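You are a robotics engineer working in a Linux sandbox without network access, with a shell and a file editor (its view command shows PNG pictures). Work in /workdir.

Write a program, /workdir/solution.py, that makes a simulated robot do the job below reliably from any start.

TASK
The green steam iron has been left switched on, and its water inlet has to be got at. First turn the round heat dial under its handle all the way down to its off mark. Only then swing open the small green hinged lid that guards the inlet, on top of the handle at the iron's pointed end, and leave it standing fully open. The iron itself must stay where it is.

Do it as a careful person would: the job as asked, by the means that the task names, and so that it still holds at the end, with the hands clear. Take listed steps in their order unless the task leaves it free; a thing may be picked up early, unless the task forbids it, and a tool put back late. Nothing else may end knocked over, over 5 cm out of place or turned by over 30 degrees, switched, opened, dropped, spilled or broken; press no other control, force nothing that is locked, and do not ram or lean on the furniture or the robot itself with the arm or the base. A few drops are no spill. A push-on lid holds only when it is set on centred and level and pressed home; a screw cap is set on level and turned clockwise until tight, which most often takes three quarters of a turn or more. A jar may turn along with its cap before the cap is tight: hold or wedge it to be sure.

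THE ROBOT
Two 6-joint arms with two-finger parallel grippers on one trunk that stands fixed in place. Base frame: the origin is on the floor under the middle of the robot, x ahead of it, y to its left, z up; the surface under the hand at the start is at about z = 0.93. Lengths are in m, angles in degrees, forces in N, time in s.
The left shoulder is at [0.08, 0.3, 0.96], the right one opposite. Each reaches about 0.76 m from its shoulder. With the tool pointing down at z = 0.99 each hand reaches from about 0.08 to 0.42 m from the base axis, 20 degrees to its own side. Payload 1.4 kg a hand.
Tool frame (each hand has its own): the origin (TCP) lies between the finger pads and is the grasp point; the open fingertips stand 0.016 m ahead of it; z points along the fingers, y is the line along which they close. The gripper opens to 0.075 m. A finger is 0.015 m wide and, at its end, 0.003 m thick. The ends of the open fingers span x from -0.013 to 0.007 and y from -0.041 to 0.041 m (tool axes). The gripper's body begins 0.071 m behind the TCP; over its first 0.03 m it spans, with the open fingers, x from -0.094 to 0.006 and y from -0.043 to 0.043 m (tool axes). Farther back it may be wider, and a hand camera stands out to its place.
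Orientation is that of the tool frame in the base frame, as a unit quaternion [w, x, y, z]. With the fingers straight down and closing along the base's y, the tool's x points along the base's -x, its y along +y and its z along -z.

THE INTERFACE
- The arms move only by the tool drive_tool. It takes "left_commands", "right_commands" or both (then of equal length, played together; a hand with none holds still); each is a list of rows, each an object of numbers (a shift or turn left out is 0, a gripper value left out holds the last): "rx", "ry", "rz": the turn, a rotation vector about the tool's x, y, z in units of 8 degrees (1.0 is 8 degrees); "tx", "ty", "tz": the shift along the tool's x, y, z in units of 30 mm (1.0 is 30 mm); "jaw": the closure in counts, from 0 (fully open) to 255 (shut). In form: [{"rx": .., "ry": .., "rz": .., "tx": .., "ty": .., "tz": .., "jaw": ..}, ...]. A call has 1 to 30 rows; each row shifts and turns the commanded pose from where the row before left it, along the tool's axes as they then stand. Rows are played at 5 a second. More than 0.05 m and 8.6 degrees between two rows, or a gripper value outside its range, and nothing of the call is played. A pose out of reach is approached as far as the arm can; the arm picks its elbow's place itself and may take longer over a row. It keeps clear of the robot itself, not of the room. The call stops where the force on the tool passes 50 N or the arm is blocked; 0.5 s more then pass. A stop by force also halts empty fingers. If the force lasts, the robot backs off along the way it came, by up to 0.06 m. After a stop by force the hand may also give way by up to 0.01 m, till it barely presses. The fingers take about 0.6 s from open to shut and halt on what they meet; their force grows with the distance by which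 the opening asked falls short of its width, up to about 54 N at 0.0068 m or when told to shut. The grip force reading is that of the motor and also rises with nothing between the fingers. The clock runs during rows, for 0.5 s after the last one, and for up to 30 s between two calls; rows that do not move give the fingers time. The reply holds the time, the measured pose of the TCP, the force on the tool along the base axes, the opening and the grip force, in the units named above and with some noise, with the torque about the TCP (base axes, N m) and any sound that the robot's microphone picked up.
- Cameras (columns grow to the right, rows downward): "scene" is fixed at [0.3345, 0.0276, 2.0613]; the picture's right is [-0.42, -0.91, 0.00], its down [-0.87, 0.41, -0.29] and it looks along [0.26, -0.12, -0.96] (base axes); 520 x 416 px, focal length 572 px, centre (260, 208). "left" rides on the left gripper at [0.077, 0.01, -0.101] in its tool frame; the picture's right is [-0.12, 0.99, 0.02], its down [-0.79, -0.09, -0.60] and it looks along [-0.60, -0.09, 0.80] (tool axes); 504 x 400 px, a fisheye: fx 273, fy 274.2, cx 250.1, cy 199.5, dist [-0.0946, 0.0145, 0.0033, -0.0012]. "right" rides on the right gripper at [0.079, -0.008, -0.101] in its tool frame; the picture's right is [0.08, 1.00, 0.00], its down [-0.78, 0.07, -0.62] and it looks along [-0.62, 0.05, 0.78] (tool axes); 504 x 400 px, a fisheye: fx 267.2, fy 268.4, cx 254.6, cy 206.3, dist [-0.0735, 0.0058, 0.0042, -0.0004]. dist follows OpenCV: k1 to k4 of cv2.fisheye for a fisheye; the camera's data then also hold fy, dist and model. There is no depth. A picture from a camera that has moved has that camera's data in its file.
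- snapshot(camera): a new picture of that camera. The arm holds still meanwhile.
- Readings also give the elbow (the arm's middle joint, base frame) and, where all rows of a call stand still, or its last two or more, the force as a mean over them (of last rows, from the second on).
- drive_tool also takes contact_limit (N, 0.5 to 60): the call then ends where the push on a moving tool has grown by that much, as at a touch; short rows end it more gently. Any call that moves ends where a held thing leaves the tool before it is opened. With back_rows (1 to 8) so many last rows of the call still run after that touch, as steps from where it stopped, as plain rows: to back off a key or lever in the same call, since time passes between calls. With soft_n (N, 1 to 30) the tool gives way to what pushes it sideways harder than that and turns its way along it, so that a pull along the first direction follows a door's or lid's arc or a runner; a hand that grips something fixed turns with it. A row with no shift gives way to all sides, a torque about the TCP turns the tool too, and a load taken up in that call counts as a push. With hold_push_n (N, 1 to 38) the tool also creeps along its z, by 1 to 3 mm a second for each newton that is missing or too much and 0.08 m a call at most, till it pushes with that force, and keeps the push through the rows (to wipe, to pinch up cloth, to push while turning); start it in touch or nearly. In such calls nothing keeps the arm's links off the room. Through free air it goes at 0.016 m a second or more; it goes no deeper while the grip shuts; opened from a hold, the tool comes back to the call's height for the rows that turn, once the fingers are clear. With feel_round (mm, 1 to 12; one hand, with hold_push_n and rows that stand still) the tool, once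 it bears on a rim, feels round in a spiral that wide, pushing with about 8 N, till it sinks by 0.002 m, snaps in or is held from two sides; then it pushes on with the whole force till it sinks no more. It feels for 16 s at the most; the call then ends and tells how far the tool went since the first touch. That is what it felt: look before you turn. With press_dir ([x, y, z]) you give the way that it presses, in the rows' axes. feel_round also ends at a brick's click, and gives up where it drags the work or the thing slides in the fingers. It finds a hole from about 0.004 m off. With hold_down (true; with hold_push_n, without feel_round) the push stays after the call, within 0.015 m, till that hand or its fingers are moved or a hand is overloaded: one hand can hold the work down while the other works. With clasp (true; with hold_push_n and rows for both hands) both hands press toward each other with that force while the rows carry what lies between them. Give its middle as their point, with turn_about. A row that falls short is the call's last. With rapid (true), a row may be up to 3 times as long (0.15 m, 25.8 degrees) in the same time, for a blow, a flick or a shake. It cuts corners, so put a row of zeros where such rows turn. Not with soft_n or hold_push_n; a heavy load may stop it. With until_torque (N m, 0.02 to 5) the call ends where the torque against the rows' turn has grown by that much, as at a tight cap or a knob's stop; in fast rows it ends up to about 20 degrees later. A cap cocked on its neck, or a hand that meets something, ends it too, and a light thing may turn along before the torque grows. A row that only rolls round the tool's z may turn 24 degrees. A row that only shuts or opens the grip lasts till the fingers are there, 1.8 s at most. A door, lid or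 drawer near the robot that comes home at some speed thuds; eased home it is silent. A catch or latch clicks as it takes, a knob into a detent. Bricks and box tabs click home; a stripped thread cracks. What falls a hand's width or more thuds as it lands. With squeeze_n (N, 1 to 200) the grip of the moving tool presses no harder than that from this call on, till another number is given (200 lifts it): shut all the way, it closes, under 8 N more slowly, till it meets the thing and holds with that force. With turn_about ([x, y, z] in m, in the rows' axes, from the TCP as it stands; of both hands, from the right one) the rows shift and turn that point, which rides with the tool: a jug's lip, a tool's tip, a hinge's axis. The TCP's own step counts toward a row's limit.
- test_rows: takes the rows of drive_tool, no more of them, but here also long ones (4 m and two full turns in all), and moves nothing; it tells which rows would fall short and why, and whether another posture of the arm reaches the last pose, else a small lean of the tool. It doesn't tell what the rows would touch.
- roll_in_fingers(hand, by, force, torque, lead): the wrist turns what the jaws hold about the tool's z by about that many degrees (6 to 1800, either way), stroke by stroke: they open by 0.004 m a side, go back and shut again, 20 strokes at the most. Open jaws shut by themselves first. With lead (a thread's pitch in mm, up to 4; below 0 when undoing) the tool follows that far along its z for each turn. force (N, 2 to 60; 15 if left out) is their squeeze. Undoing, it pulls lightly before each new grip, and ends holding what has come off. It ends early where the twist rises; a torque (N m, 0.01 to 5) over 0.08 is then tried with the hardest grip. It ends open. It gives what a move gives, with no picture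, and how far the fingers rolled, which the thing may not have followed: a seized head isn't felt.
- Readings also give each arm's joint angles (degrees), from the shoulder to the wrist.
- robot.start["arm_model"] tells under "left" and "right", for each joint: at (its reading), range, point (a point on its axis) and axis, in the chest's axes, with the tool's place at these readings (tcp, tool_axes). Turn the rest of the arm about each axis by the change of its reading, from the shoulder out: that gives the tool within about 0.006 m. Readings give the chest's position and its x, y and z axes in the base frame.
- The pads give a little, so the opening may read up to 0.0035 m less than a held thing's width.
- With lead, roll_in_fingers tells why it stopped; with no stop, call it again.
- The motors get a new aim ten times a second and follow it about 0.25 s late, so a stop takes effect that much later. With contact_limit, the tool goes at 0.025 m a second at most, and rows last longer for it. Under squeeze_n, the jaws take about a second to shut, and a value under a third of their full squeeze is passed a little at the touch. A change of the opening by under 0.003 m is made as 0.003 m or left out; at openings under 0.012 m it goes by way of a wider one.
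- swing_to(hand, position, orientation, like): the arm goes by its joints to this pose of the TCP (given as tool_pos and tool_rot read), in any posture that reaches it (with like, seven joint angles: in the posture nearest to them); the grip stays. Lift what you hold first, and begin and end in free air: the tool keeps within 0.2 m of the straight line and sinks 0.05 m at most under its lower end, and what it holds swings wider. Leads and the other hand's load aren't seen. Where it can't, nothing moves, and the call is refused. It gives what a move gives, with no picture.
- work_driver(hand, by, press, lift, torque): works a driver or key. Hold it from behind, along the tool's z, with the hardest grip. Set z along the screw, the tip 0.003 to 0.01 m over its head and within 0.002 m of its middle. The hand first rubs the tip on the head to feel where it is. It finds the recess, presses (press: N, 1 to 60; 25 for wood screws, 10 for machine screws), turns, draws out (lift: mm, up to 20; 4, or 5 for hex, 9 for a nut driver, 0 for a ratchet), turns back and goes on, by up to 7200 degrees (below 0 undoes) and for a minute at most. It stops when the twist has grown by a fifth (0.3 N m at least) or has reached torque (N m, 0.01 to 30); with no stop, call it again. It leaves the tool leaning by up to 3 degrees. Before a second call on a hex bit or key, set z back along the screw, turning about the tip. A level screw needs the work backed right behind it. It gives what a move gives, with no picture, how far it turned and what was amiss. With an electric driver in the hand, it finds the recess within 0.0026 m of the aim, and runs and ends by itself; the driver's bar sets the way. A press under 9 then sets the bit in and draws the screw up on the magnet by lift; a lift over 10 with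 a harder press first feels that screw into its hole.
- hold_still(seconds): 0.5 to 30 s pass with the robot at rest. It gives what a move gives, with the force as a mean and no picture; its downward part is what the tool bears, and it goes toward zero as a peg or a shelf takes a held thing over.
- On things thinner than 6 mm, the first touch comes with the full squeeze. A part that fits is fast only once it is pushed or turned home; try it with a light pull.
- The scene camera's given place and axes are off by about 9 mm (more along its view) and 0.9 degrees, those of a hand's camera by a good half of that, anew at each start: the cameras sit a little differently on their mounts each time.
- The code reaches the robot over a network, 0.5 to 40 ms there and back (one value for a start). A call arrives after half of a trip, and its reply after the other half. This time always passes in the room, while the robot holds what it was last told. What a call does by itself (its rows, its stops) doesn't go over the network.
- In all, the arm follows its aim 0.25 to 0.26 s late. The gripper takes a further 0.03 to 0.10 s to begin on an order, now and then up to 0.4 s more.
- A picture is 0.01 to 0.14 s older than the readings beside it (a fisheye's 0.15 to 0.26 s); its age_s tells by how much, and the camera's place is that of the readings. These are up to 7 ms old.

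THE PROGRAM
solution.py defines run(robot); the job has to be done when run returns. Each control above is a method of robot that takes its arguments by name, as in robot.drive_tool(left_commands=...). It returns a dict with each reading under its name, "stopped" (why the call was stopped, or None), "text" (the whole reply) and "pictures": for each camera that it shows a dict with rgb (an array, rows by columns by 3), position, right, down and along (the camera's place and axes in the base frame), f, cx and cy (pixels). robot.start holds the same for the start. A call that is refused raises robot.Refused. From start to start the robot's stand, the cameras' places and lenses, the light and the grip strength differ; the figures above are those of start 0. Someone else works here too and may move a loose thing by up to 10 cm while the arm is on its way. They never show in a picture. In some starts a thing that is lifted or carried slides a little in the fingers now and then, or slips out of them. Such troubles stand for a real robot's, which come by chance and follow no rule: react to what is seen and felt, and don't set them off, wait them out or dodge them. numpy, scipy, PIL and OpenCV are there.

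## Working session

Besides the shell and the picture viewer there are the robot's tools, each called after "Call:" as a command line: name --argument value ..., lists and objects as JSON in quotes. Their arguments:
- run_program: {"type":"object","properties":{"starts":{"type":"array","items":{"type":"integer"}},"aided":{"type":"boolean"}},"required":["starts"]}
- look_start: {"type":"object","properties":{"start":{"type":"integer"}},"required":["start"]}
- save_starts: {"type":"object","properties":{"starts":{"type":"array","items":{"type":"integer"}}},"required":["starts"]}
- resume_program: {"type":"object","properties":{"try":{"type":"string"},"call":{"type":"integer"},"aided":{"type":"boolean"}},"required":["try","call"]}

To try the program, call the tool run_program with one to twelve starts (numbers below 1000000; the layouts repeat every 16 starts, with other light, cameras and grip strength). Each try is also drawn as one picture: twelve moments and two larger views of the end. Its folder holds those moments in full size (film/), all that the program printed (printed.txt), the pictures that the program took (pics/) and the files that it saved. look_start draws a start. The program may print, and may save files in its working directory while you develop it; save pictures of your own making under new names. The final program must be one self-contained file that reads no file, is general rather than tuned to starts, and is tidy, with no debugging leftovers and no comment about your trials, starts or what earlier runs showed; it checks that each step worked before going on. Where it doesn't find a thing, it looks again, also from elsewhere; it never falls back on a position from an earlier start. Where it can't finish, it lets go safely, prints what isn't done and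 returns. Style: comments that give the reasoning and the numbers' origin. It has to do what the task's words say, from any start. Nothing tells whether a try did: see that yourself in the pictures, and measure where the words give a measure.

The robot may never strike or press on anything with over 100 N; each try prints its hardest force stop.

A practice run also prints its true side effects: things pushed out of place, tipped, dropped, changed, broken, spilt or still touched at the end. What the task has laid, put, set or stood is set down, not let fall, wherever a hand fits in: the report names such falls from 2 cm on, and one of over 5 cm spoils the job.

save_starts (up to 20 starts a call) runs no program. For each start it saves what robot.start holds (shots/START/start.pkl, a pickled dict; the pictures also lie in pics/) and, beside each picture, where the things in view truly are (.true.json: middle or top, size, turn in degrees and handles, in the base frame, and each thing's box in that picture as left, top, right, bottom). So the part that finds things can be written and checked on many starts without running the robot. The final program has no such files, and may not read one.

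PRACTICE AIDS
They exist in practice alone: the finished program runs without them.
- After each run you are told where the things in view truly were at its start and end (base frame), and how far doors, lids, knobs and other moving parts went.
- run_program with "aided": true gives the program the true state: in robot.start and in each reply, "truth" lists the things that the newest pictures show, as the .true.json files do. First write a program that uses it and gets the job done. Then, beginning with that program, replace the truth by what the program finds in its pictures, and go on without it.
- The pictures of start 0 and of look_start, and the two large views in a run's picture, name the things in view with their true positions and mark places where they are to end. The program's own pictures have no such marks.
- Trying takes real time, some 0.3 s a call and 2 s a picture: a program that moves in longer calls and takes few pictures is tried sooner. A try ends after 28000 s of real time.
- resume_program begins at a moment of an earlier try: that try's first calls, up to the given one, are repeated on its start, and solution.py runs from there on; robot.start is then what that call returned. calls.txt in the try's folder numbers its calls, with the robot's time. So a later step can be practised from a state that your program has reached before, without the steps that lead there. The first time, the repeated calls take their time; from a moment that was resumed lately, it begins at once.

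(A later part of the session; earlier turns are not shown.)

```bash
cd /workdir && ls -la . src dev runs && cat src/a_vision.py
```

```text
.:
total 3964
drwxr-xr-x  8 agent agent    4096 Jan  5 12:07 .
drwxr-xr-x 22 root  root     4096 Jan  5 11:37 ..
-rw-r--r--  1 agent agent     534 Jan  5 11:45 crop.py
drwxr-xr-x  2 agent agent    4096 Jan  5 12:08 dev
-rw-r--r--  1 agent agent 1932348 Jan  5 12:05 m0.png
-rw-r--r--  1 agent agent 2042054 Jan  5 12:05 m1.png
-rw-r--r--  1 agent agent     775 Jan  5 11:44 mont.py
drwxr-xr-x  2 agent agent    4096 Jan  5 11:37 pics
drwxr-xr-x  9 agent agent    4096 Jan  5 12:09 runs
drwxr-xr-x 22 agent agent    4096 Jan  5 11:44 shots
-rw-r--r--  1 agent agent   39141 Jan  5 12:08 solution.py
drwxr-xr-x  2 agent agent    4096 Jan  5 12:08 src
drwxr-xr-x  3 agent agent    4096 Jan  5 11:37 start0

dev:
total 24808
drwxr-xr-x 2 agent agent     4096 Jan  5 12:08 .
drwxr-xr-x 8 agent agent     4096 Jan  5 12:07 ..
-rw-r--r-- 1 agent agent     1374 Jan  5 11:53 chk.py
-rw-r--r-- 1 agent agent     1659 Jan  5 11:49 e1.py
-rw-r--r-- 1 agent agent     2370 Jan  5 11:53 e2.py
-rw-r--r-- 1 agent agent     3419 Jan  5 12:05 fitfinger.py
-rw-r--r-- 1 agent agent     3918 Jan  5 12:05 fitshape.py
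-rw-r--r-- 1 agent agent      893 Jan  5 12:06 fric.py
-rw-r--r-- 1 agent agent     2525 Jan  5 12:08 hook.py
-rw-r--r-- 1 agent agent     5402 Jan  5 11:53 lib0.py
-rw-r--r-- 1 agent agent      760 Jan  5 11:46 reach.py
-rw-r--r-- 1 agent agent     1536 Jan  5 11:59 sfm1.py
-rw-r--r-- 1 agent agent     3166 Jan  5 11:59 sfm2.py
-rw-r--r-- 1 agent agent     2542 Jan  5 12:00 sfm3.py
-rw-r--r-- 1 agent agent 25254356 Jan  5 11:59 sfm_m.pkl
-rw-r--r-- 1 agent agent    14511 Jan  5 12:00 sfm_p.pkl
-rw-r--r-- 1 agent agent    28341 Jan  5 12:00 sfm_r.pkl
-rw-r--r-- 1 agent agent     9388 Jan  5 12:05 shape.pkl
-rw-r--r-- 1 agent agent      951 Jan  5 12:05 shape0.py
-rw-r--r-- 1 agent agent      576 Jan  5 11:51 sheet.py
-rw-r--r-- 1 agent agent      720 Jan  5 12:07 t_scene.py
-rw-r--r-- 1 agent agent     3977 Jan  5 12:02 vis0.py
-rw-r--r-- 1 agent agent     1489 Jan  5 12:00 warp.py
-rw-r--r-- 1 agent agent      879 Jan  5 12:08 x1.py
-rw-r--r-- 1 agent agent     1545 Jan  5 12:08 x_common.py

runs:
total 36
drwxr-xr-x 9 agent agent 4096 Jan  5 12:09 .
drwxr-xr-x 8 agent agent 4096 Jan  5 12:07 ..
drwxr-xr-x 3 agent agent 4096 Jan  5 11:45 002_start7
drwxr-xr-x 4 agent agent 4096 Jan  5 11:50 003_start7
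drwxr-xr-x 4 agent agent 4096 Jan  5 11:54 004_start4
drwxr-xr-x 4 agent agent 4096 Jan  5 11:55 004_start7
drwxr-xr-x 4 agent agent 4096 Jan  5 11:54 004_start9
drwxr-xr-x 4 agent agent 4096 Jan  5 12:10 005_start12
drwxr-xr-x 4 agent agent 4096 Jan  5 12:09 005_start7

src:
total 48
drwxr-xr-x 2 agent agent  4096 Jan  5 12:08 .
drwxr-xr-x 8 agent agent  4096 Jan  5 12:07 ..
-rw-r--r-- 1 agent agent 13483 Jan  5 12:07 a_vision.py
-rw-r--r-- 1 agent agent  6917 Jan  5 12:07 b_models.py
-rw-r--r-- 1 agent agent 13792 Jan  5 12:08 c_arm.py
import cv2
import numpy as np
from scipy.interpolate import PchipInterpolator
from scipy.optimize import least_squares
from scipy.spatial.transform import Rotation

MM = 0.001
DEG = np.pi / 180


class Unfinished(Exception):
    """A step cannot be completed; the message says why."""


# ---------------------------------------------------------------------------
# Poses are 4 x 4 matrices.
# ---------------------------------------------------------------------------

def pose(shift=(0, 0, 0), turn=(0, 0, 0)):
    out = np.eye(4)
    out[:3, :3] = cv2.Rodrigues(np.array(turn, float))[0]
    out[:3, 3] = shift
    return out


def pose_from_axes(origin, axes):
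    out = pose(origin)
    u, _, vt = np.linalg.svd(np.array(axes, float).T)   # the given axes are rounded
    out[:3, :3] = u @ vt
    return out


def inverse(frame):
    return np.linalg.inv(frame)


def apply(frame, points):
    return np.asarray(points, float) @ frame[:3, :3].T + frame[:3, 3]


def difference(a, b):
    """The shift and the turn, in a's axes, that take pose a to pose b."""
    step = inverse(a) @ b
    return np.r_[step[:3, 3], Rotation.from_matrix(step[:3, :3]).as_rotvec()]


def unit(vectors):
    return vectors / (np.linalg.norm(vectors, axis=-1, keepdims=True) + 1e-15)


def pointing(place, heading, pitch, roll):
    """A tool pose from its compass heading, its dip below level and its roll (degrees).
    At no roll the fingers close sideways and the camera hangs below them."""
    return (pose(place, (0, 0, heading * DEG)) @ pose(turn=(0, (90 + pitch) * DEG, 0))
            @ pose(turn=(0, 0, roll * DEG)))


# ---------------------------------------------------------------------------
# Pictures
# ---------------------------------------------------------------------------

class View:
    """A picture with its lens, and the means to find edges in it."""

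    def __init__(self, picture):
        self.frame = pose_from_axes(picture["position"],
                                    [picture[k] for k in ("right", "down", "along")])
        self.focal = np.array([picture["f"], picture.get("fy", picture["f"])])
        self.centre = np.array([picture["cx"], picture["cy"]])
        fisheye = picture.get("model") == "fisheye"
        self.bend = np.r_[picture["dist"][::-1], 1] if fisheye else None
        self.lab = cv2.cvtColor(np.float32(picture["rgb"]) / 255, cv2.COLOR_RGB2Lab)
        # Green against red counts double: it parts the iron from wood and from beige.
        self.colour = cv2.GaussianBlur(self.lab * np.float32([1, 2, 1]), (0, 0), 0.7)
        self.usable = np.zeros(self.lab.shape[:2], np.uint8)
        self.usable[4:-4, 4:-4] = 1
        if fisheye:     # its corners are black from about one focal length outwards
            rows, columns = np.indices(self.usable.shape)
            self.usable[np.hypot(columns - self.centre[0], rows - self.centre[1])
                        > 0.95 * self.focal[0]] = 0
        self._edge_maps = None

    def pixels(self, points):
        """Where points given in the camera's frame appear."""
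        if self.bend is None:
            return points[..., :2] / points[..., 2:] * self.focal + self.centre
        radius = np.hypot(points[..., 0], points[..., 1]) + 1e-12
        angle = np.arctan2(radius, points[..., 2])
        stretch = angle * np.polyval(self.bend, np.minimum(angle, 1.3) ** 2) / radius
        return points[..., :2] * stretch[..., None] * self.focal + self.centre

    def ray(self, pixel):
        """The direction, in the camera's frame, that a pixel looks in."""
        flat = (np.asarray(pixel, float) - self.centre) / self.focal
        if self.bend is None:
            return unit(np.r_[flat, 1])
        angle = radius = np.linalg.norm(flat)
        for _ in range(10):
            angle = radius / np.polyval(self.bend, min(angle, 1.3) ** 2)
        return np.r_[unit(flat) * np.sin(angle), np.cos(angle)]

    def sample(self, image, pixels):
        pixels = np.float32(pixels)
        grid = pixels if pixels.ndim == 3 else pixels[None]
        values = cv2.remap(image, grid[..., 0], grid[..., 1], cv2.INTER_LINEAR,
                           borderMode=cv2.BORDER_REPLICATE)
        return values if pixels.ndim == 3 else values[0]

    def edge_maps(self):
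        """For eight directions: how much more edge runs that way than across it (half size)."""
        if self._edge_maps is None:
            dx, dy = (cv2.Sobel(self.colour, -1, *order, scale=0.25) for order in ((1, 0), (0, 1)))
            maps = []
            for angle in np.arange(8) * np.pi / 8:
                step = np.linalg.norm(dx * np.cos(angle) + dy * np.sin(angle), axis=2)
                across = np.linalg.norm(dy * np.cos(angle) - dx * np.sin(angle), axis=2)
                edge = np.float32(np.maximum(step - 1.5 * across, 0) / (step + 8))
                maps.append(cv2.GaussianBlur(cv2.dilate(edge, np.ones((3, 3))), (0, 0), 1)[::2, ::2])
            self._edge_maps = np.array(maps)
        return self._edge_maps

    def nearest_edges(self, outline, reach):
        """For each outline point: how far out along its normal an edge lies, and its weight."""
        steps = np.arange(-reach - 1, reach + 1.01, 0.5)
        line = outline.pixel[:, None] + steps[None, :, None] * outline.normal[:, None]
        along = outline.normal[:, None, ::-1] * [1.2, -1.2]
        colour = sum(self.sample(self.colour, line + k * along) for k in (-1, 0, 1)) / 3
        change, steps = colour[:, 4:] - colour[:, :-4], steps[2:-2]
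        size = np.linalg.norm(change, axis=2)
        # Leaving a dark part, the picture should get lighter or redder.
        trust = np.where(outline.sense[:, None] * (change[..., 0] + change[..., 1]) < 0, 0.35, 1)
        peak = np.zeros(size.shape, bool)
        peak[:, 1:-1] = (size[:, 1:-1] >= size[:, :-2]) & (size[:, 1:-1] > size[:, 2:])
        merit = peak * trust * size / (size + 8) * np.exp(-(steps / reach) ** 2)
        i, k = np.arange(len(size)), merit.argmax(1).clip(1, len(steps) - 2)
        before, top, after = size[i, k - 1], size[i, k], size[i, k + 1]
        offset = steps[k] + 0.25 * np.clip((before - after) / (before - 2 * top + after - 1e-9), -1, 1)
        # Grain makes steps of about 2 Lab units; from 10 on an edge is certain.
        return offset, peak[i, k] * trust[i, k] * np.clip((top - 2) / 8, 0, 1)


# ---------------------------------------------------------------------------
# Shapes, and matching their outlines to pictures
# ---------------------------------------------------------------------------

DARK, BEIGE, AMBER = range(3)


class Outline:
    """Visible outline points: on the shape, in the picture, their outward normals there,
    the part they belong to and whether it gets lighter (1) or darker (-1) outwards."""

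    def __init__(self, *columns):
        self.columns = columns
        self.point, self.pixel, self.normal, self.part, self.sense = columns

    def __getitem__(self, chosen):
        return Outline(*(column[chosen] for column in self.columns))

    def __len__(self):
        return len(self.point)


class Shape:
    """A solid made of parts, each a tone and a stack of rings of points (mm)."""

    def __init__(self, parts):
        corners, faces, edges, part = [], [], [], []
        for number, (_, rings) in enumerate(parts):
            caps = np.repeat(rings[[0, -1]].mean(1, keepdims=True), rings.shape[1], 1)
            grid = np.concatenate([caps[:1], rings, caps[1:]]) * MM
            here = np.arange(grid[..., 0].size).reshape(grid.shape[:2]) + len(corners)
            beside = np.roll(here, -1, 1)
            face = here[:-1] - len(corners) + len(faces)
            corners.extend(grid.reshape(-1, 3))
            faces.extend(np.stack([here[:-1], beside[:-1], beside[1:], here[1:]], -1).reshape(-1, 4))
            # An edge is its two corners and the two faces that meet in it.
            edges.extend(np.stack([beside[:-1], beside[1:], face, np.roll(face, -1, 1)], -1).reshape(-1, 4))
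            edges.extend(np.stack([here[1:-1], beside[1:-1], face[:-1], face[1:]], -1).reshape(-1, 4))
            part.extend([number] * face.size)
        self.corners, self.faces, self.edges, self.part = map(np.array, (corners, faces, edges, part))
        self.tone = np.array([tone for tone, _ in parts])[self.part]
        quad = self.corners[self.faces]
        self.middle = quad.mean(1)
        area = np.cross(quad[:, 2] - quad[:, 0], quad[:, 3] - quad[:, 1])
        outwards = np.sign(np.bincount(self.part, (area * self.middle).sum(1)))
        self.normal = unit(area) * outwards[self.part, None]

    def outline(self, view, placed):
        """The outline that view would show, with the shape at `placed` in the camera's frame."""
        eye = inverse(placed)[:3, 3]
        depth = np.linalg.norm(self.middle - eye, axis=1)
        away = ((self.middle - eye) * self.normal).sum(1) / depth
        # Paint the face numbers far to near, at double size, to learn what hides what.
        height, width = view.usable.shape
        painted = np.full((2 * height, 2 * width), -1, np.int32)
        quads = np.int32(np.round(view.pixels(apply(placed, self.corners)) * 16))[self.faces]
        front = np.flatnonzero(away < 0)
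        for face in front[np.argsort(-depth[front])]:
            cv2.fillConvexPoly(painted, quads[face], int(face), shift=3)

        a, b, left, right = self.edges[(away[self.edges[:, 2]] < 0) != (away[self.edges[:, 3]] < 0)].T
        point = (self.corners[a] + self.corners[b]) / 2
        out = unit(self.normal[left] * abs(away[right, None]) + self.normal[right] * abs(away[left, None]))
        pixel = view.pixels(apply(placed, point))
        normal = unit(view.pixels(apply(placed, point + 1e-4 * out)) - pixel)

        def face_at(distance):
            column, row = np.int32(np.round(2 * (pixel + distance * normal))).T
            return painted[row.clip(0, 2 * height - 1), column.clip(0, 2 * width - 1)]

        inner, outer = face_at(-0.8), face_at(1.2)
        stands_out = ((depth[outer] > np.linalg.norm(point - eye, axis=1) - 2 * MM)
                      & (self.tone[outer] != self.tone[left]))
        column, row = np.int32(pixel).T
        seen = ((inner >= 0) & (self.part[inner] == self.part[left]) & ((outer < 0) | stands_out)
                & (view.usable[row.clip(0, height - 1), column.clip(0, width - 1)] > 0)
                & (abs(normal).sum(1) > 0.5))
        sense = np.where(outer < 0, self.tone[left] == DARK, np.sign(self.tone[outer] - self.tone[left]))
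        found = Outline(point, pixel, normal, self.part[left], sense)[seen]
        cells = np.c_[found.pixel // 3, np.round(found.normal)]     # one point in 3 px is enough
        return found[np.unique(cells, axis=0, return_index=True)[1]]


def search(view, shape, guesses, reach):
    """Slide each guess's outline up to `reach` px about the picture.
    Returns (score, pose) of each guess's best place, the best first."""
    half = int(reach) // 2
    maps = np.pad(view.edge_maps(), ((0, 0), (half, half + 1), (half, half + 1)))
    results = []
    for placed in guesses:
        outline = shape.outline(view, placed)
        if len(outline) < 30:
            continue
        ways = np.int32(np.round(np.arctan2(outline.normal[:, 1], outline.normal[:, 0]) * 8 / np.pi)) % 8
        score = sum(maps[way, row:row + 2 * half + 1, column:column + 2 * half + 1]
                    for way, (column, row) in zip(ways, np.int32(np.round(outline.pixel / 2))))
        row, column = np.unravel_index(score.argmax(), score.shape)
        middle = outline.pixel.mean(0)
        swing = np.cross(view.ray(middle), view.ray(middle + 2 * np.array([column - half, row - half])))
        results.append((score.max() / (len(outline) + 20), pose(turn=swing) @ placed))
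    return sorted(results, key=lambda result: -result[0])


def pixel_rates(view, outline, placed, motions):
    """How fast the outline points move along their normals for each given motion of them."""
    return np.stack([((view.pixels(apply(placed, outline.point + 1e-6 * motion)) - outline.pixel)
                      * outline.normal).sum(1) / 1e-6 for motion in motions], 1)


def fit(sightings, placed, doubt, reaches=(8, 6, 4, 3, 3, 2.5, 2.5)):
    """Pull a pose onto the edges of (view, shape) pairs that share it.
    `doubt` (m, rad) is how far off the pose may be, `reaches` the px searched in each round.
    Returns the share of the outline that lies on edges, the pose and its covariance."""
    first, stiffness = placed, np.diag(np.repeat(doubt, 3) ** -2.0)
    for reach in reaches:
        firmness, pull, hits = stiffness.copy(), stiffness @ difference(placed, first), []
        for view, shape in sightings:
            outline = shape.outline(view, placed)
            if len(outline) < 30:
                return 0.0, first, inverse(stiffness)
            offset, weight = view.nearest_edges(outline, reach)
            rates = pixel_rates(view, outline, placed,
                                [*np.eye(3), *(np.cross(axis, outline.point) for axis in np.eye(3))])
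            hits.extend(weight * (abs(offset) < 1.2))
            weight = weight / (1 + (3 * offset / reach) ** 2) ** 2
            firmness += rates.T @ (rates * weight[:, None])
            pull += rates.T @ (weight * offset)
        step = np.linalg.solve(firmness, pull)
        placed = placed @ pose(step[:3], step[3:])
    return float(np.mean(hits)), placed, inverse(firmness)
```

```bash
cd /workdir && cat src/b_models.py
```

```text
# ---------------------------------------------------------------------------
# The iron and the fingers, as measured in close pictures from many sides
# ---------------------------------------------------------------------------

# The iron's frame: origin under the dial's middle, x towards the pointed end, z up.
# Sizes are mm on an iron 315 mm long; the size of the one at hand is measured in the run.
# A part is its squareness (2 is round) and its cross sections: middle (x, z), half axis
# within the iron's middle plane (x, z) and half width.
SEAM_Z = -52.2      # where the green body ends above the sole
BODY = 2.95, [(x, SEAM_Z, 0, height, width) for x, height, width in (
    (-137.7, 33.9, 66.9), (-120, 41.5, 71), (-100, 46.1, 71.1), (-40, 51.9, 65.6), (20, 51.4, 59.2),
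    (60, 50.6, 53.3), (100, 49.4, 42.3), (130, 41, 26.9), (155, 23.3, 13.1), (174, 4.3, 2.5))]
HANDLE = 3.05, [(-95.1, 46.9, 0.9, 17.5, 19.6), (-49.6, 51.9, 0.2, 15, 18.1), (-6.1, 52.6, 5.9, 15.2, 18.5),
                (41.3, 43.8, -0.2, 15.7, 22.9), (72.2, 37.3, 0.8, 19.3, 21.6), (104.1, 24, 6.8, 16, 22.2),
                (129.1, 2.5, 7.7, 12, 21.1), (145.8, -24.2, 7, 9.6, 15.9), (167.5, -45.8, 1.5, 1.9, 6.5)]
REAR_POST = 5, [(-104.3, -25, 29.9, 0, 32.6), (-104.1, -4.9, 28.2, 0, 32.3), (-108.1, 11, 21.4, 0, 27.6),
                (-102.9, 45, 21.6, 0, 28.4), (-106.4, 62, 15.6, 0, 28.4), (-112.1, 67.6, 9.2, 0, 23.8)]
FRONT_POST = 3, [(91.6, -10, 44.5, 0, 20.6), (91.1, 16, 27.7, 0, 20.7), (81.1, 25.3, 26.9, 0, 18.2)]
STEAM_BUTTON = 2.4, [(40, 62.8, 10.6, -1.5, 11.9), (40.3, 66.7, 10.3, -1, 11.2)]
SPRAY_BUTTON = 2, [(68.8, 57, 7.4, -1.9, 7.7), (70.4, 61.8, 5.6, -1.8, 5.6)]
DIAL_TOP, DIAL_RADIUS = 4.8, 34.0
DIAL = 2, [(0, -1, 34.8, 0, 34.8), (0, DIAL_TOP, DIAL_RADIUS, 0, DIAL_RADIUS)]
# The lid is given from its hinge, as it lies when it is 15 degrees ajar.
HINGE = np.array([89.7, 0, 51.3])
LID = 4, [(0, -0.5, 1.2, 2.7, 12.8), (14.9, -2.5, 0.4, 1.9, 14.2), (32.7, -8.4, 0.5, 2.1, 13.9),
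          (41.6, -12.4, 0.7, 1.7, 6.5)]
LID_AS_GIVEN = 15

# A finger's cross sections in the tool frame (mm): z, x from and to, y from and to.
FINGER = [(16, -3.5, 1.5, 0, 2), (12, -10.6, 6.3, 0, 1.8), (-13.7, -33.8, 6.3, 1, 6.3),
          (-53, -57.6, 6.3, 1.9, 22.6), (-66, -60, 6.3, 2.7, 23.5)]


def rings(part, around, count):
    squareness, sections = part[0], np.array(part[1], float)
    way = np.r_[0, np.cumsum(np.linalg.norm(np.diff(sections[:, :2], axis=0), axis=1))]
    x, z, dx, dz, width = PchipInterpolator(way, sections)(np.linspace(0, way[-1], count)).T[:, :, None]
    angle = np.linspace(0, 2 * np.pi, around, endpoint=False)
    radius = (abs(np.cos(angle)) ** squareness + abs(np.sin(angle)) ** squareness) ** (-1 / squareness)
    a, b = radius * np.cos(angle), radius * np.sin(angle)
    return np.stack([x + dx * a, width * b, z + dz * a], -1)


def lid_frame(opening):
    """The lid's pose on the iron (mm) when it is open by so many degrees."""
    return pose(HINGE, (0, (LID_AS_GIVEN - opening) * DEG, 0))


def iron_shape(opening=LID_AS_GIVEN, fine=2):
    """The whole iron; its part 0 is the lid."""
    body = rings(BODY, 24 * fine, 30 * fine)
    body[..., 2] = np.maximum(body[..., 2], SEAM_Z)
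    return Shape([(DARK, apply(lid_frame(opening), rings(LID, 10 * fine, 10 * fine))), (DARK, body),
                  (BEIGE, rings(HANDLE, 12 * fine, 30 * fine)), (DARK, rings(REAR_POST, 14 * fine, 12 * fine)),
                  (DARK, rings(FRONT_POST, 12 * fine, 5 * fine)), (BEIGE, rings(DIAL, 32 * fine, 2)),
                  (AMBER, rings(STEAM_BUTTON, 12 * fine, 2)), (DARK, rings(SPRAY_BUTTON, 8 * fine, 2))])


def finger_shape(opening):
    z = np.r_[np.arange(16, 12, -1), np.arange(12, -67, -1.5)]
    table = np.array(FINGER, float)[::-1].T
    x0, x1, y0, y1 = (np.interp(z, table[0], column) for column in table[1:])
    finger = np.stack([np.c_[x1, y0, z], np.c_[x1, y1, z], np.c_[x0, y1, z], np.c_[x0, y0, z]], 1)
    finger[..., 1] += opening / 2 / MM
    return Shape([(DARK, finger), (DARK, finger * [1, -1, 1])])


def hide_gripper(view, tool, opening=None):
    """Mark the gripper's body as unusable in a hand picture, and the fingers too if their
    opening is given. `tool` is the tool frame in the camera's."""
    hidden = np.zeros_like(view.usable)
    block = [(x, y, z) for x in (8, -90) for y in np.linspace(-48, 48, 5) for z in (-62, -130)]
    cv2.fillConvexPoly(hidden, cv2.convexHull(np.int32(view.pixels(apply(tool, np.array(block) * MM)))), 1)
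    if opening is not None:
        fingers = finger_shape(opening)
        for quad in np.int32(view.pixels(apply(tool, fingers.corners)))[fingers.faces]:
            cv2.fillConvexPoly(hidden, quad, 1)
    view.usable[cv2.dilate(hidden, np.ones((11, 11))) > 0] = 0


def spot_iron(view):
    """Find the iron in the scene picture. Returns how well it fits, and its pose in the
    camera's frame if it were of the model's size: one picture cannot tell size from distance."""
    light, red, yellow = np.moveaxis(cv2.GaussianBlur(view.lab, (0, 0), 1.2), 2, 0)
    # Under any colour cast the iron is darker and greener than the picture's median, and
    # hardly yellower. An iron-sized patch of that counts, a whole floor of it does not.
    green = np.float32((light < np.median(light) + 5) & (red < np.median(red) - 2.5)
                       & (abs(yellow - np.median(yellow) + 4) < 10))
    patch = cv2.GaussianBlur(green, (0, 0), 14) - 0.8 * cv2.GaussianBlur(green, (0, 0), 45)
    rough, to_camera, found = iron_shape(fine=1), inverse(view.frame), []
    for _ in range(6):
        spot = cv2.minMaxLoc(patch)[3]
        cv2.circle(patch, spot, 45, -1.0, -1)
        ray = view.frame[:3, :3] @ view.ray(spot)
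        # Heights from a low table to a high counter, and every heading.
        places = [view.frame[:3, 3] + ray * (z - view.frame[2, 3]) / ray[2] for z in (0.74, 0.84, 0.94, 1.03)]
        guesses = [to_camera @ pose(place, (0, 0, heading * DEG))
                   for place in places for heading in range(0, 360, 10)]
        for _, placed in search(view, rough, guesses, 40)[:3]:
            for _ in range(2):      # it stands level: take out the tilt that the fit adds
                share, placed, _ = fit([(view, iron_shape())], placed, (0.05, 0.03), (6, 4, 3, 2.5))
                placed = to_camera @ levelled(view.frame @ placed)
            found.append((share, placed))
        if found and max(share for share, _ in found) > SURE_FIT:
            break
    return max(found, key=lambda result: result[0], default=(0.0, None))


def heading_of(frame):
    return np.arctan2(frame[1, 0], frame[0, 0])


def levelled(frame):
    return pose(frame[:3, 3], (0, 0, heading_of(frame)))


def resized(placed, size):
    """The pose of an iron of another size that looks the same from the camera."""
    out = placed.copy()
    out[:3, 3] *= size
    return out


SURE_FIT = 0.62
```

```bash
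cd /workdir && cat src/c_arm.py dev/x_common.py dev/x1.py dev/hook.py
```

```text
# ---------------------------------------------------------------------------
# An arm
# ---------------------------------------------------------------------------

JOINTS = [0, 1, 3, 4, 5, 6]     # the readings list seven joints; the third is a dummy
# Friction leaves each joint this far short of its command, whichever way it last moved
# (medians of command against reading over many free moves).
JOINT_LAG = np.array([0.15, 0.62, 0.5, 0.53, 0.22, 0.32]) * DEG
LEAST_ELBOW = 20 * DEG          # the arm is straight at about 12 degrees
TIP = np.array([0, 0, 13]) * MM     # the middle of the shut fingers' rounded end
OPEN, SHUT = 0, 255


class Arm:
    """Moves one arm so that its joints come to read the angles asked for."""

    def __init__(self, robot, side):
        self.robot, self.side, self.reply = robot, side, robot.start
        model = robot.start["arm_model"][side]
        chest = pose_from_axes(robot.start["chest position"], robot.start["chest axes"])
        self.rest = np.radians(model["at"])[JOINTS]
        self.low, self.high = (np.radians(model["range"])[JOINTS] + [DEG, -DEG]).T
        self.low[2] = LEAST_ELBOW
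        self.pivots = apply(chest, np.array(model["point"])[JOINTS])
        self.axes = unit(np.array(model["axis"])[JOINTS] @ chest[:3, :3].T)
        self.rest_tool = chest @ pose_from_axes(model["tcp"], model["tool_axes"])
        self.take_over()

    def reading(self, name):
        return np.array(self.reply[f"{self.side}_{name}"])

    def read_tool(self):
        return pose(self.reading("tool_pos"), Rotation.from_quat(np.roll(self.reading("tool_rot"), -1)).as_rotvec())

    def read_joints(self):
        """Worked out from the tool's pose, which is given ten times finer than the angles are."""
        return self.solve(self.read_tool(), np.radians(self.reading("joint angles"))[JOINTS], limits=False)[0]

    def take_over(self):
        """Carry on from wherever the arm stands."""
        self.command, self.goal, self.lead = self.read_tool(), self.read_joints(), np.zeros(6)

    def chain(self, joints):
        """The tool's pose, and a point and the direction of each joint's axis."""
        moved, pivots, axes = np.eye(4), [], []
        for pivot, axis, angle in zip(self.pivots, self.axes, joints - self.rest):
            pivots.append(apply(moved, pivot))
            axes.append(moved[:3, :3] @ axis)
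            turn = pose(turn=axis * angle)
            turn[:3, 3] = pivot - turn[:3, :3] @ pivot
            moved = moved @ turn
        return moved @ self.rest_tool, np.array(pivots), np.array(axes)

    def tool(self, joints):
        return self.chain(joints)[0]

    def solve(self, target, joints, limits=True):
        """The joint angles near the given ones for a tool pose, and what is left over (m)."""
        for _ in range(40):
            tool, pivots, axes = self.chain(joints)
            # A turn counts as the way that it moves the wrist, 0.2 m behind the tool.
            miss = (difference(tool, target).reshape(2, 3) @ tool[:3, :3].T * [[1], [0.2]]).ravel()
            if np.linalg.norm(miss) < 2e-5:
                break
            rates = np.vstack([np.cross(axes, tool[:3, 3] - pivots).T, 0.2 * axes.T])
            step = np.linalg.solve(rates.T @ rates + 1e-4 * np.eye(6), rates.T @ miss)
            joints = joints + step * min(1, 0.3 / abs(step).max())
            if limits:
                joints = joints.clip(self.low, self.high)
        return joints, np.linalg.norm(miss)

    def play(self, commands, jaw=None):
        """Send joint commands, one to a row. Returns whether all of them ran."""
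        for first in range(0, len(commands), 30):
            rows = []
            for joints in commands[first:first + 30]:
                target = self.tool(joints)
                step = difference(self.command, target) / np.repeat([30 * MM, 8 * DEG], 3)
                rows.append(dict(zip(("tx", "ty", "tz", "rx", "ry", "rz"), map(float, step))))
                self.command = target
            if jaw is not None:
                rows[0]["jaw"] = jaw
            self.reply = self.robot.drive_tool(**{f"{self.side}_commands": rows})
            if self.reply["stopped"]:
                self.take_over()
                return False
        return True

    def follow(self, path):
        """Go through joint angles, one set to a row, with each command leading by the lag."""
        commands = []
        for joints in path:
            # The lead swaps sides over the first 0.15 degrees of a joint's way back.
            share = np.minimum(abs(joints - self.goal) / (0.15 * DEG), 1)
            self.lead += share * (np.sign(joints - self.goal) * JOINT_LAG - self.lead)
            self.goal = joints
            commands.append(joints + self.lead)
        return self.play(commands + commands[-1:])

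    def settle(self, within=1.0 * MM):
        """Nudge the command until the tool reads its goal."""
        for _ in range(4):
            if np.linalg.norm(difference(self.read_tool(), self.tool(self.goal))[:3]) < within:
                return
            now = self.read_joints()
            miss = self.goal - now
            # A joint that has overshot first needs its command taken across the dead band.
            strain = (self.goal + self.lead - now) * np.sign(miss)
            strain = np.where(abs(miss) > 0.08 * DEG, np.maximum(strain, 0.6 * JOINT_LAG), strain)
            self.lead = np.clip(strain * np.sign(miss), -3 * JOINT_LAG, 3 * JOINT_LAG)
            self.play([self.goal + self.lead] * 2)

    def set_jaw(self, jaw):
        self.play([self.goal + self.lead] * 5, jaw)


# ---------------------------------------------------------------------------
# Hand and eye
# ---------------------------------------------------------------------------

# The readings are off mainly by a fixed angle at each joint, most at the wrist; with those
# known they give the camera's pose to about 0.7 mm and 0.15 degrees. An error of the first
# joint only shifts where the iron seems to be, so it needn't be known.
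JOINT_DOUBT = np.array([0.02, 0.6, 0.8, 2, 2, 3]) * DEG
POSE_NOISE = np.repeat([0.7 * MM, 0.15 * DEG], 3)
USUAL_SIZE, SIZE_DOUBT = 0.95, 0.07
GOOD_FIT = 0.55


class Hand:
    """An arm with its camera, which places the fingertips in the iron's frame.

    Each look gives the iron's pose relative to the camera. From several looks follow the iron's
    size and the errors of the joints' readings, and then the iron's place for this arm."""

    def __init__(self, arm):
        self.arm = arm
        self.offsets = np.zeros(6)      # true joint angles less their readings
        self.size = USUAL_SIZE
        self.iron = None                # the iron's pose in the base frame
        self.mount = None               # the camera's pose in the tool frame
        self.shape = iron_shape()
        self.view = self.placed = None  # the last picture, and the model's pose in it

    # -- moving

    def at(self, place, heading, pitch, roll):
        """The fingertips' pose for a place (model mm) and a direction in the iron's frame."""
        return self.iron @ pointing(np.array(place) * MM * self.size, heading, pitch, roll)

    def tips(self, joints):
        return self.arm.tool(joints + self.offsets) @ pose(TIP)

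    def where(self):
        """The fingertips' place on the model (mm), by the readings."""
        return (inverse(self.iron) @ self.tips(self.arm.read_joints()))[:3, 3] / (MM * self.size)

    def joints_for(self, tips, near):
        joints, _ = self.arm.solve(tips @ pose(-TIP), near + self.offsets)
        joints = (joints - self.offsets).clip(self.arm.low, self.arm.high)
        return joints, np.linalg.norm(difference(self.tips(joints), tips)[:3])

    def move(self, targets, stride=20 * MM):
        """Take the fingertips through poses in straight lines, `stride` to a row at most."""
        path = [self.arm.goal]
        for target in targets:
            start = self.tips(path[-1])
            way = difference(start, target)
            rows = int(max(np.linalg.norm(way[:3]) / stride, np.linalg.norm(way[3:]) / (5.5 * DEG))) + 1
            for share in np.arange(1, rows + 1) / rows:
                joints, miss = self.joints_for(start @ pose(share * way[:3], share * way[3:]), path[-1])
                if miss > 8 * MM:
                    raise Unfinished("the iron is out of reach")
                path.append(joints)
        if not self.arm.follow(path[1:]):
            raise Unfinished("the arm met something on its way")

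    def swing(self, joints):
        """Go to joint angles with all joints turning together."""
        start, rows = self.arm.goal, 1
        while True:
            path = np.linspace(start, joints, rows + 1)
            tools = [self.arm.tool(each) for each in path]
            steps = np.array([difference(a, b) for a, b in zip(tools, tools[1:])]).reshape(-1, 2, 3)
            if (np.linalg.norm(steps, axis=2) < [28 * MM, 5.5 * DEG]).all():
                break
            rows += 1
        if not self.arm.follow(path[1:]):
            raise Unfinished("the arm met something on its way")

    # -- seeing

    def picture(self):
        return View(self.arm.robot.snapshot(camera=self.arm.side)["pictures"][self.arm.side])

    def find_fingers(self):
        """Correct the camera's given place on the gripper from how the fingers appear, open and
        shut: their known gap gives the distance. They are left shut, as a single finger."""
        sightings = []
        for jaw in (OPEN, SHUT):
            self.arm.set_jaw(jaw)
            sightings.append((self.picture(), finger_shape(self.arm.reading("gripper_width"))))
        given = inverse(sightings[-1][0].frame) @ self.arm.read_tool()
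        # The given place is off by up to a centimetre, the given axes only by half a degree.
        _, slid = search(*sightings[0], [given @ pose((-0.6 * d, 0, 0.8 * d)) for d in np.arange(-8, 9, 4) * MM], 30)[0]
        tool = pose(slid[:3, 3] - given[:3, 3]) @ given
        for view, _ in sightings:
            hide_gripper(view, tool)
        share, tool, _ = fit(sightings, tool, (5 * MM, 0.1 * DEG))
        if share < GOOD_FIT:
            return False
        self.mount = inverse(tool)
        return True

    def sight(self, guesses, reach):
        """Take a picture and find the iron near one of the guessed (pose, size).
        Returns the joints' readings, the model's pose in the camera and its covariance."""
        view, joints = self.picture(), self.arm.read_joints()
        hide_gripper(view, inverse(self.mount), self.arm.reading("gripper_width"))
        to_camera = inverse(self.arm.tool(joints + self.offsets) @ self.mount)
        guesses = [resized(to_camera @ iron, 1 / size) for iron, size in guesses]
        starts = guesses[:1] + [placed for _, placed in search(view, self.shape, guesses, reach)[:4]]
        fits = [fit([(view, self.shape)], placed, (20 * MM, 3 * DEG)) for placed in starts]
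        _, placed, _ = max(fits, key=lambda result: result[0])
        share, placed, covariance = fit([(view, self.shape)], placed, (20 * MM, 3 * DEG), (4, 3, 2.5, 2.5))
        note("sight", share=share, view=view, placed=placed, hand=self)
        if share < GOOD_FIT:
            return None
        self.view, self.placed = view, placed
        return joints, placed, covariance

    def misfit(self, sighting, offsets, iron, size):
        """How far a sighting is from what these values predict, in standard deviations."""
        joints, placed, covariance = sighting
        expected = resized(inverse(self.arm.tool(joints + offsets) @ self.mount) @ iron, 1 / size)
        # The arm's noise turns the camera about itself, which both turns and shifts the iron.
        lever = np.eye(6)
        lever[:3, 3:] = np.cross(np.eye(3), inverse(placed)[:3, 3])
        # Neighbouring outline points err alike: about four count as one.
        spread = 4 * covariance + (lever * POSE_NOISE ** 2) @ lever.T
        return np.linalg.solve(np.linalg.cholesky(spread), difference(placed, expected))

    def calibrate(self, sightings):
        """Find the joint errors, the iron's pose and its size that explain all sightings.
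        Returns the worst one's misfit, which is large if the iron was moved between them."""
        level = levelled(self.iron)

        def unpack(values):
            return values[:6], level @ pose(values[6:9], values[9:12]), USUAL_SIZE + values[12]

        def misfits(values):
            return np.array([self.misfit(each, *unpack(values)) for each in sightings])

        doubt = np.r_[JOINT_DOUBT, 0.2, 0.2, 0.2, 0.4 * DEG, 0.4 * DEG, 1, SIZE_DOUBT]
        first = np.r_[self.offsets, np.zeros(6), self.size - USUAL_SIZE]
        best = least_squares(lambda values: np.r_[misfits(values).ravel(), values / doubt], first, method="lm").x
        self.offsets, self.iron, self.size = unpack(best)
        note("calibrate", hand=self, misfit=np.linalg.norm(misfits(best), axis=1))
        return np.linalg.norm(misfits(best), axis=1).max()

    def look(self):
        """Place the iron anew from one picture. Returns how far it seems to have moved (m),
        or None if it isn't near where it was."""
        sighting = self.sight([(self.iron, self.size)], 24)
        if sighting is None:
            return None
        doubt = np.r_[6 * MM, 6 * MM, 3 * MM, 0.15 * DEG, 0.15 * DEG, 3 * DEG]

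        def misfit(step):
            return np.r_[self.misfit(sighting, self.offsets, self.iron @ pose(step[:3], step[3:]), self.size),
                         step / doubt]

        step = least_squares(misfit, np.zeros(6), method="lm").x
        self.iron = self.iron @ pose(step[:3], step[3:])
        note("look", hand=self, step=step)
        return np.linalg.norm(step[:3])


def xsetup(robot,side,roll,pitch):
    scene=View(robot.start['pictures']['scene']); share,placed=spot_iron(scene)
    hand=Hand(Arm(robot,side)); arm=hand.arm
    hand.iron=scene.frame@resized(placed,USUAL_SIZE)
    sh=apply(inverse(hand.iron),arm.pivots[0]); hd=np.degrees(np.arctan2(-sh[1],-sh[0])); print('share',share,'hd',hd)
    t=hand.tips(arm.goal); az=np.degrees(arm.goal[0]*arm.axes[0][2]); out=np.array([np.cos(az*DEG),np.sin(az*DEG),0])
    z=hand.iron[2,3]+0.2
    hand.move([pointing(np.r_[t[:2,3],max(t[2,3]+.02,1.02)],az,70,0),pointing(np.r_[t[:2,3],z]+0.05*out,az,35,0)],28*MM)
    q,m=hand.joints_for(hand.at((0,-190,170),hd,42,0),arm.goal); print('miss',m); hand.swing(q)
    print('fingers',hand.find_fingers(),(hand.mount[:3,3]-(inverse(arm.read_tool())@View(robot.log[-1][2]['pictures'][side]).frame)[:3,3])/MM)
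    S=[hand.sight([(scene.frame@resized(placed,s)@pose(turn=(0,a*DEG,0)),s) for s in (.95,.85,.9,1,1.05) for a in (0,-4,4)],70)]
    hand.calibrate(S)
    sg=np.sign(hd-90)
    for P in [((-60*sg,-130,130),hd+8*sg,35,0),((40*sg,-140,120),hd-8*sg,32,roll/2),((-30*sg,-100,70),hd,pitch,roll)]:
        hand.move([hand.at(*P)])
        S.append(hand.sight([(hand.iron@pose((0,d,0)),hand.size) for d in (0,-.015,.015)],40)); hand.calibrate(S)
    return hand,hd,S
def rep(hand,tag):
    a=hand.arm
    print(tag,'t',a.reply['t'],'at',hand.where(),'goal',(inverse(hand.iron)@hand.tips(a.goal))[:3,3]/MM/hand.size,'F',a.reading('wrist_force')@hand.iron[:3,:3],'dq',np.round((a.read_joints()-a.goal)/DEG,2).tolist())
def run(robot):
    scene=View(robot.start['pictures']['scene']); share,placed=spot_iron(scene)
    side='right' if (scene.frame@placed)[1,3]<0 else 'left'
    roll=90 if side=='right' else -90; pitch=22
    hand,hd,S=xsetup(robot,side,roll,pitch)
    def P(a,r,z): return hand.at((r*np.cos(a*DEG),r*np.sin(a*DEG),z),hd,pitch,roll)
    hand.move([hand.at((10-30*np.cos(hd*DEG),-60,25),hd,pitch,roll)]); rep(hand,'pre'); hand.look()
    hand.move([P(-55,28,17)],8*MM); rep(hand,'hover'); hand.arm.settle(); rep(hand,'settled'); hand.look()
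    for z in (11,8,5,2,-1):
        hand.move([P(-55,28,z)],2*MM); rep(hand,'down')
    hand.sight([(hand.iron,hand.size)],20)
    for a0 in (-55,-75,-95):
        hand.move([P(a0-a,28,-1) for a in (5,10,15,20)],3*MM); rep(hand,'arc'); hand.sight([(hand.iron,hand.size)],20)
    hand.move([P(-115,28,18)],5*MM); rep(hand,'up'); hand.look()

import pickle as _pk, traceback as _tb
np.set_printoptions(suppress=True,precision=1,linewidth=200)
_N=[0]; _STATE={}
def _draw(view,placed,hand,name):
    rgb=(cv2.cvtColor(view.lab,cv2.COLOR_Lab2BGR).clip(0,1)**0.8*255).astype(np.uint8)
    im=cv2.resize(rgb,None,fx=2,fy=2,interpolation=cv2.INTER_CUBIC)
    o=hand.shape.outline(view,placed)
    if len(o):
        off,w=view.nearest_edges(o,3)
        for p,f,ww in zip(o.pixel,off,w): cv2.circle(im,tuple(int(round(v)) for v in p*2+.5),1,(255,0,0) if ww<.3 else (0,255,0) if abs(f)<1 else (0,0,255),-1)
    cv2.imwrite(name,im)
def note(kind,**k):
    h=k.get('hand')
    if kind=='sight':
        _N[0]+=1; _draw(k['view'],k['placed'],h,'fit%02d.jpg'%_N[0])
        tip=apply(inverse(resized(k['placed'],h.size))@inverse(h.mount),TIP)/MM/h.size
        print('  sight %d call %d share %.2f tip by eye'%(_N[0],_STATE['robot'].n,k['share']),tip)
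        _STATE['robot'].log.append(('sight',_N[0],dict(placed=k['placed'],size=h.size,mount=h.mount,iron=h.iron,offsets=h.offsets,side=h.arm.side,goal=h.arm.goal,lead=h.arm.lead.copy(),command=h.arm.command,share=k['share'])))
    elif kind=='calibrate': print('  calib size %.3f'%h.size,'off',h.offsets/DEG,'iron',h.iron[:3,3]/MM,'hd %.1f'%(heading_of(h.iron)/DEG),'tilt',h.iron[2,:2]/DEG,'misfit',k['misfit'])
    elif kind=='look': print('  look step',k['step'][:3]/MM,k['step'][3:]/DEG)
    else: print(' ',kind,{a:(np.round(b,3).tolist() if isinstance(b,(float,np.ndarray,np.floating)) else b) for a,b in k.items() if a!='hand'})
class _Rec:
    def __init__(s,r): s.r=r; s.start=r.start; s.Refused=r.Refused; s.log=[]; s.n=0; s.truth=None
    def __getattr__(s,name):
        def f(**k):
            out=getattr(s.r,name)(**k); s.n+=1; s.log.append((name,k,out))
            if out.get('stopped'): print('  STOPPED',s.n,out['stopped'])
            for l in out['text'].split('\n'):
                if name=='drive_tool' and not l.startswith(('left_','right_','t:','chest','left joints','right joints')): print('  TEXT',s.n,l)
            if out.get('truth') and out.get('pictures'):
                T={t['name']:t for t in out['truth']}; s.truth=T
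                print('    TRUTH',[(n[5:],T[n]['now'],T[n].get('pivot')) for n in ('iron heat dial','iron filler lid') if n in T])
            return out
        return f
_run=run
def run(robot):
    r=_Rec(robot); _STATE['robot']=r
    try: _run(r)
    except Exception: print(_tb.format_exc())
    finally: _pk.dump(dict(start=r.start,log=r.log),open('log.pkl','wb'))
```

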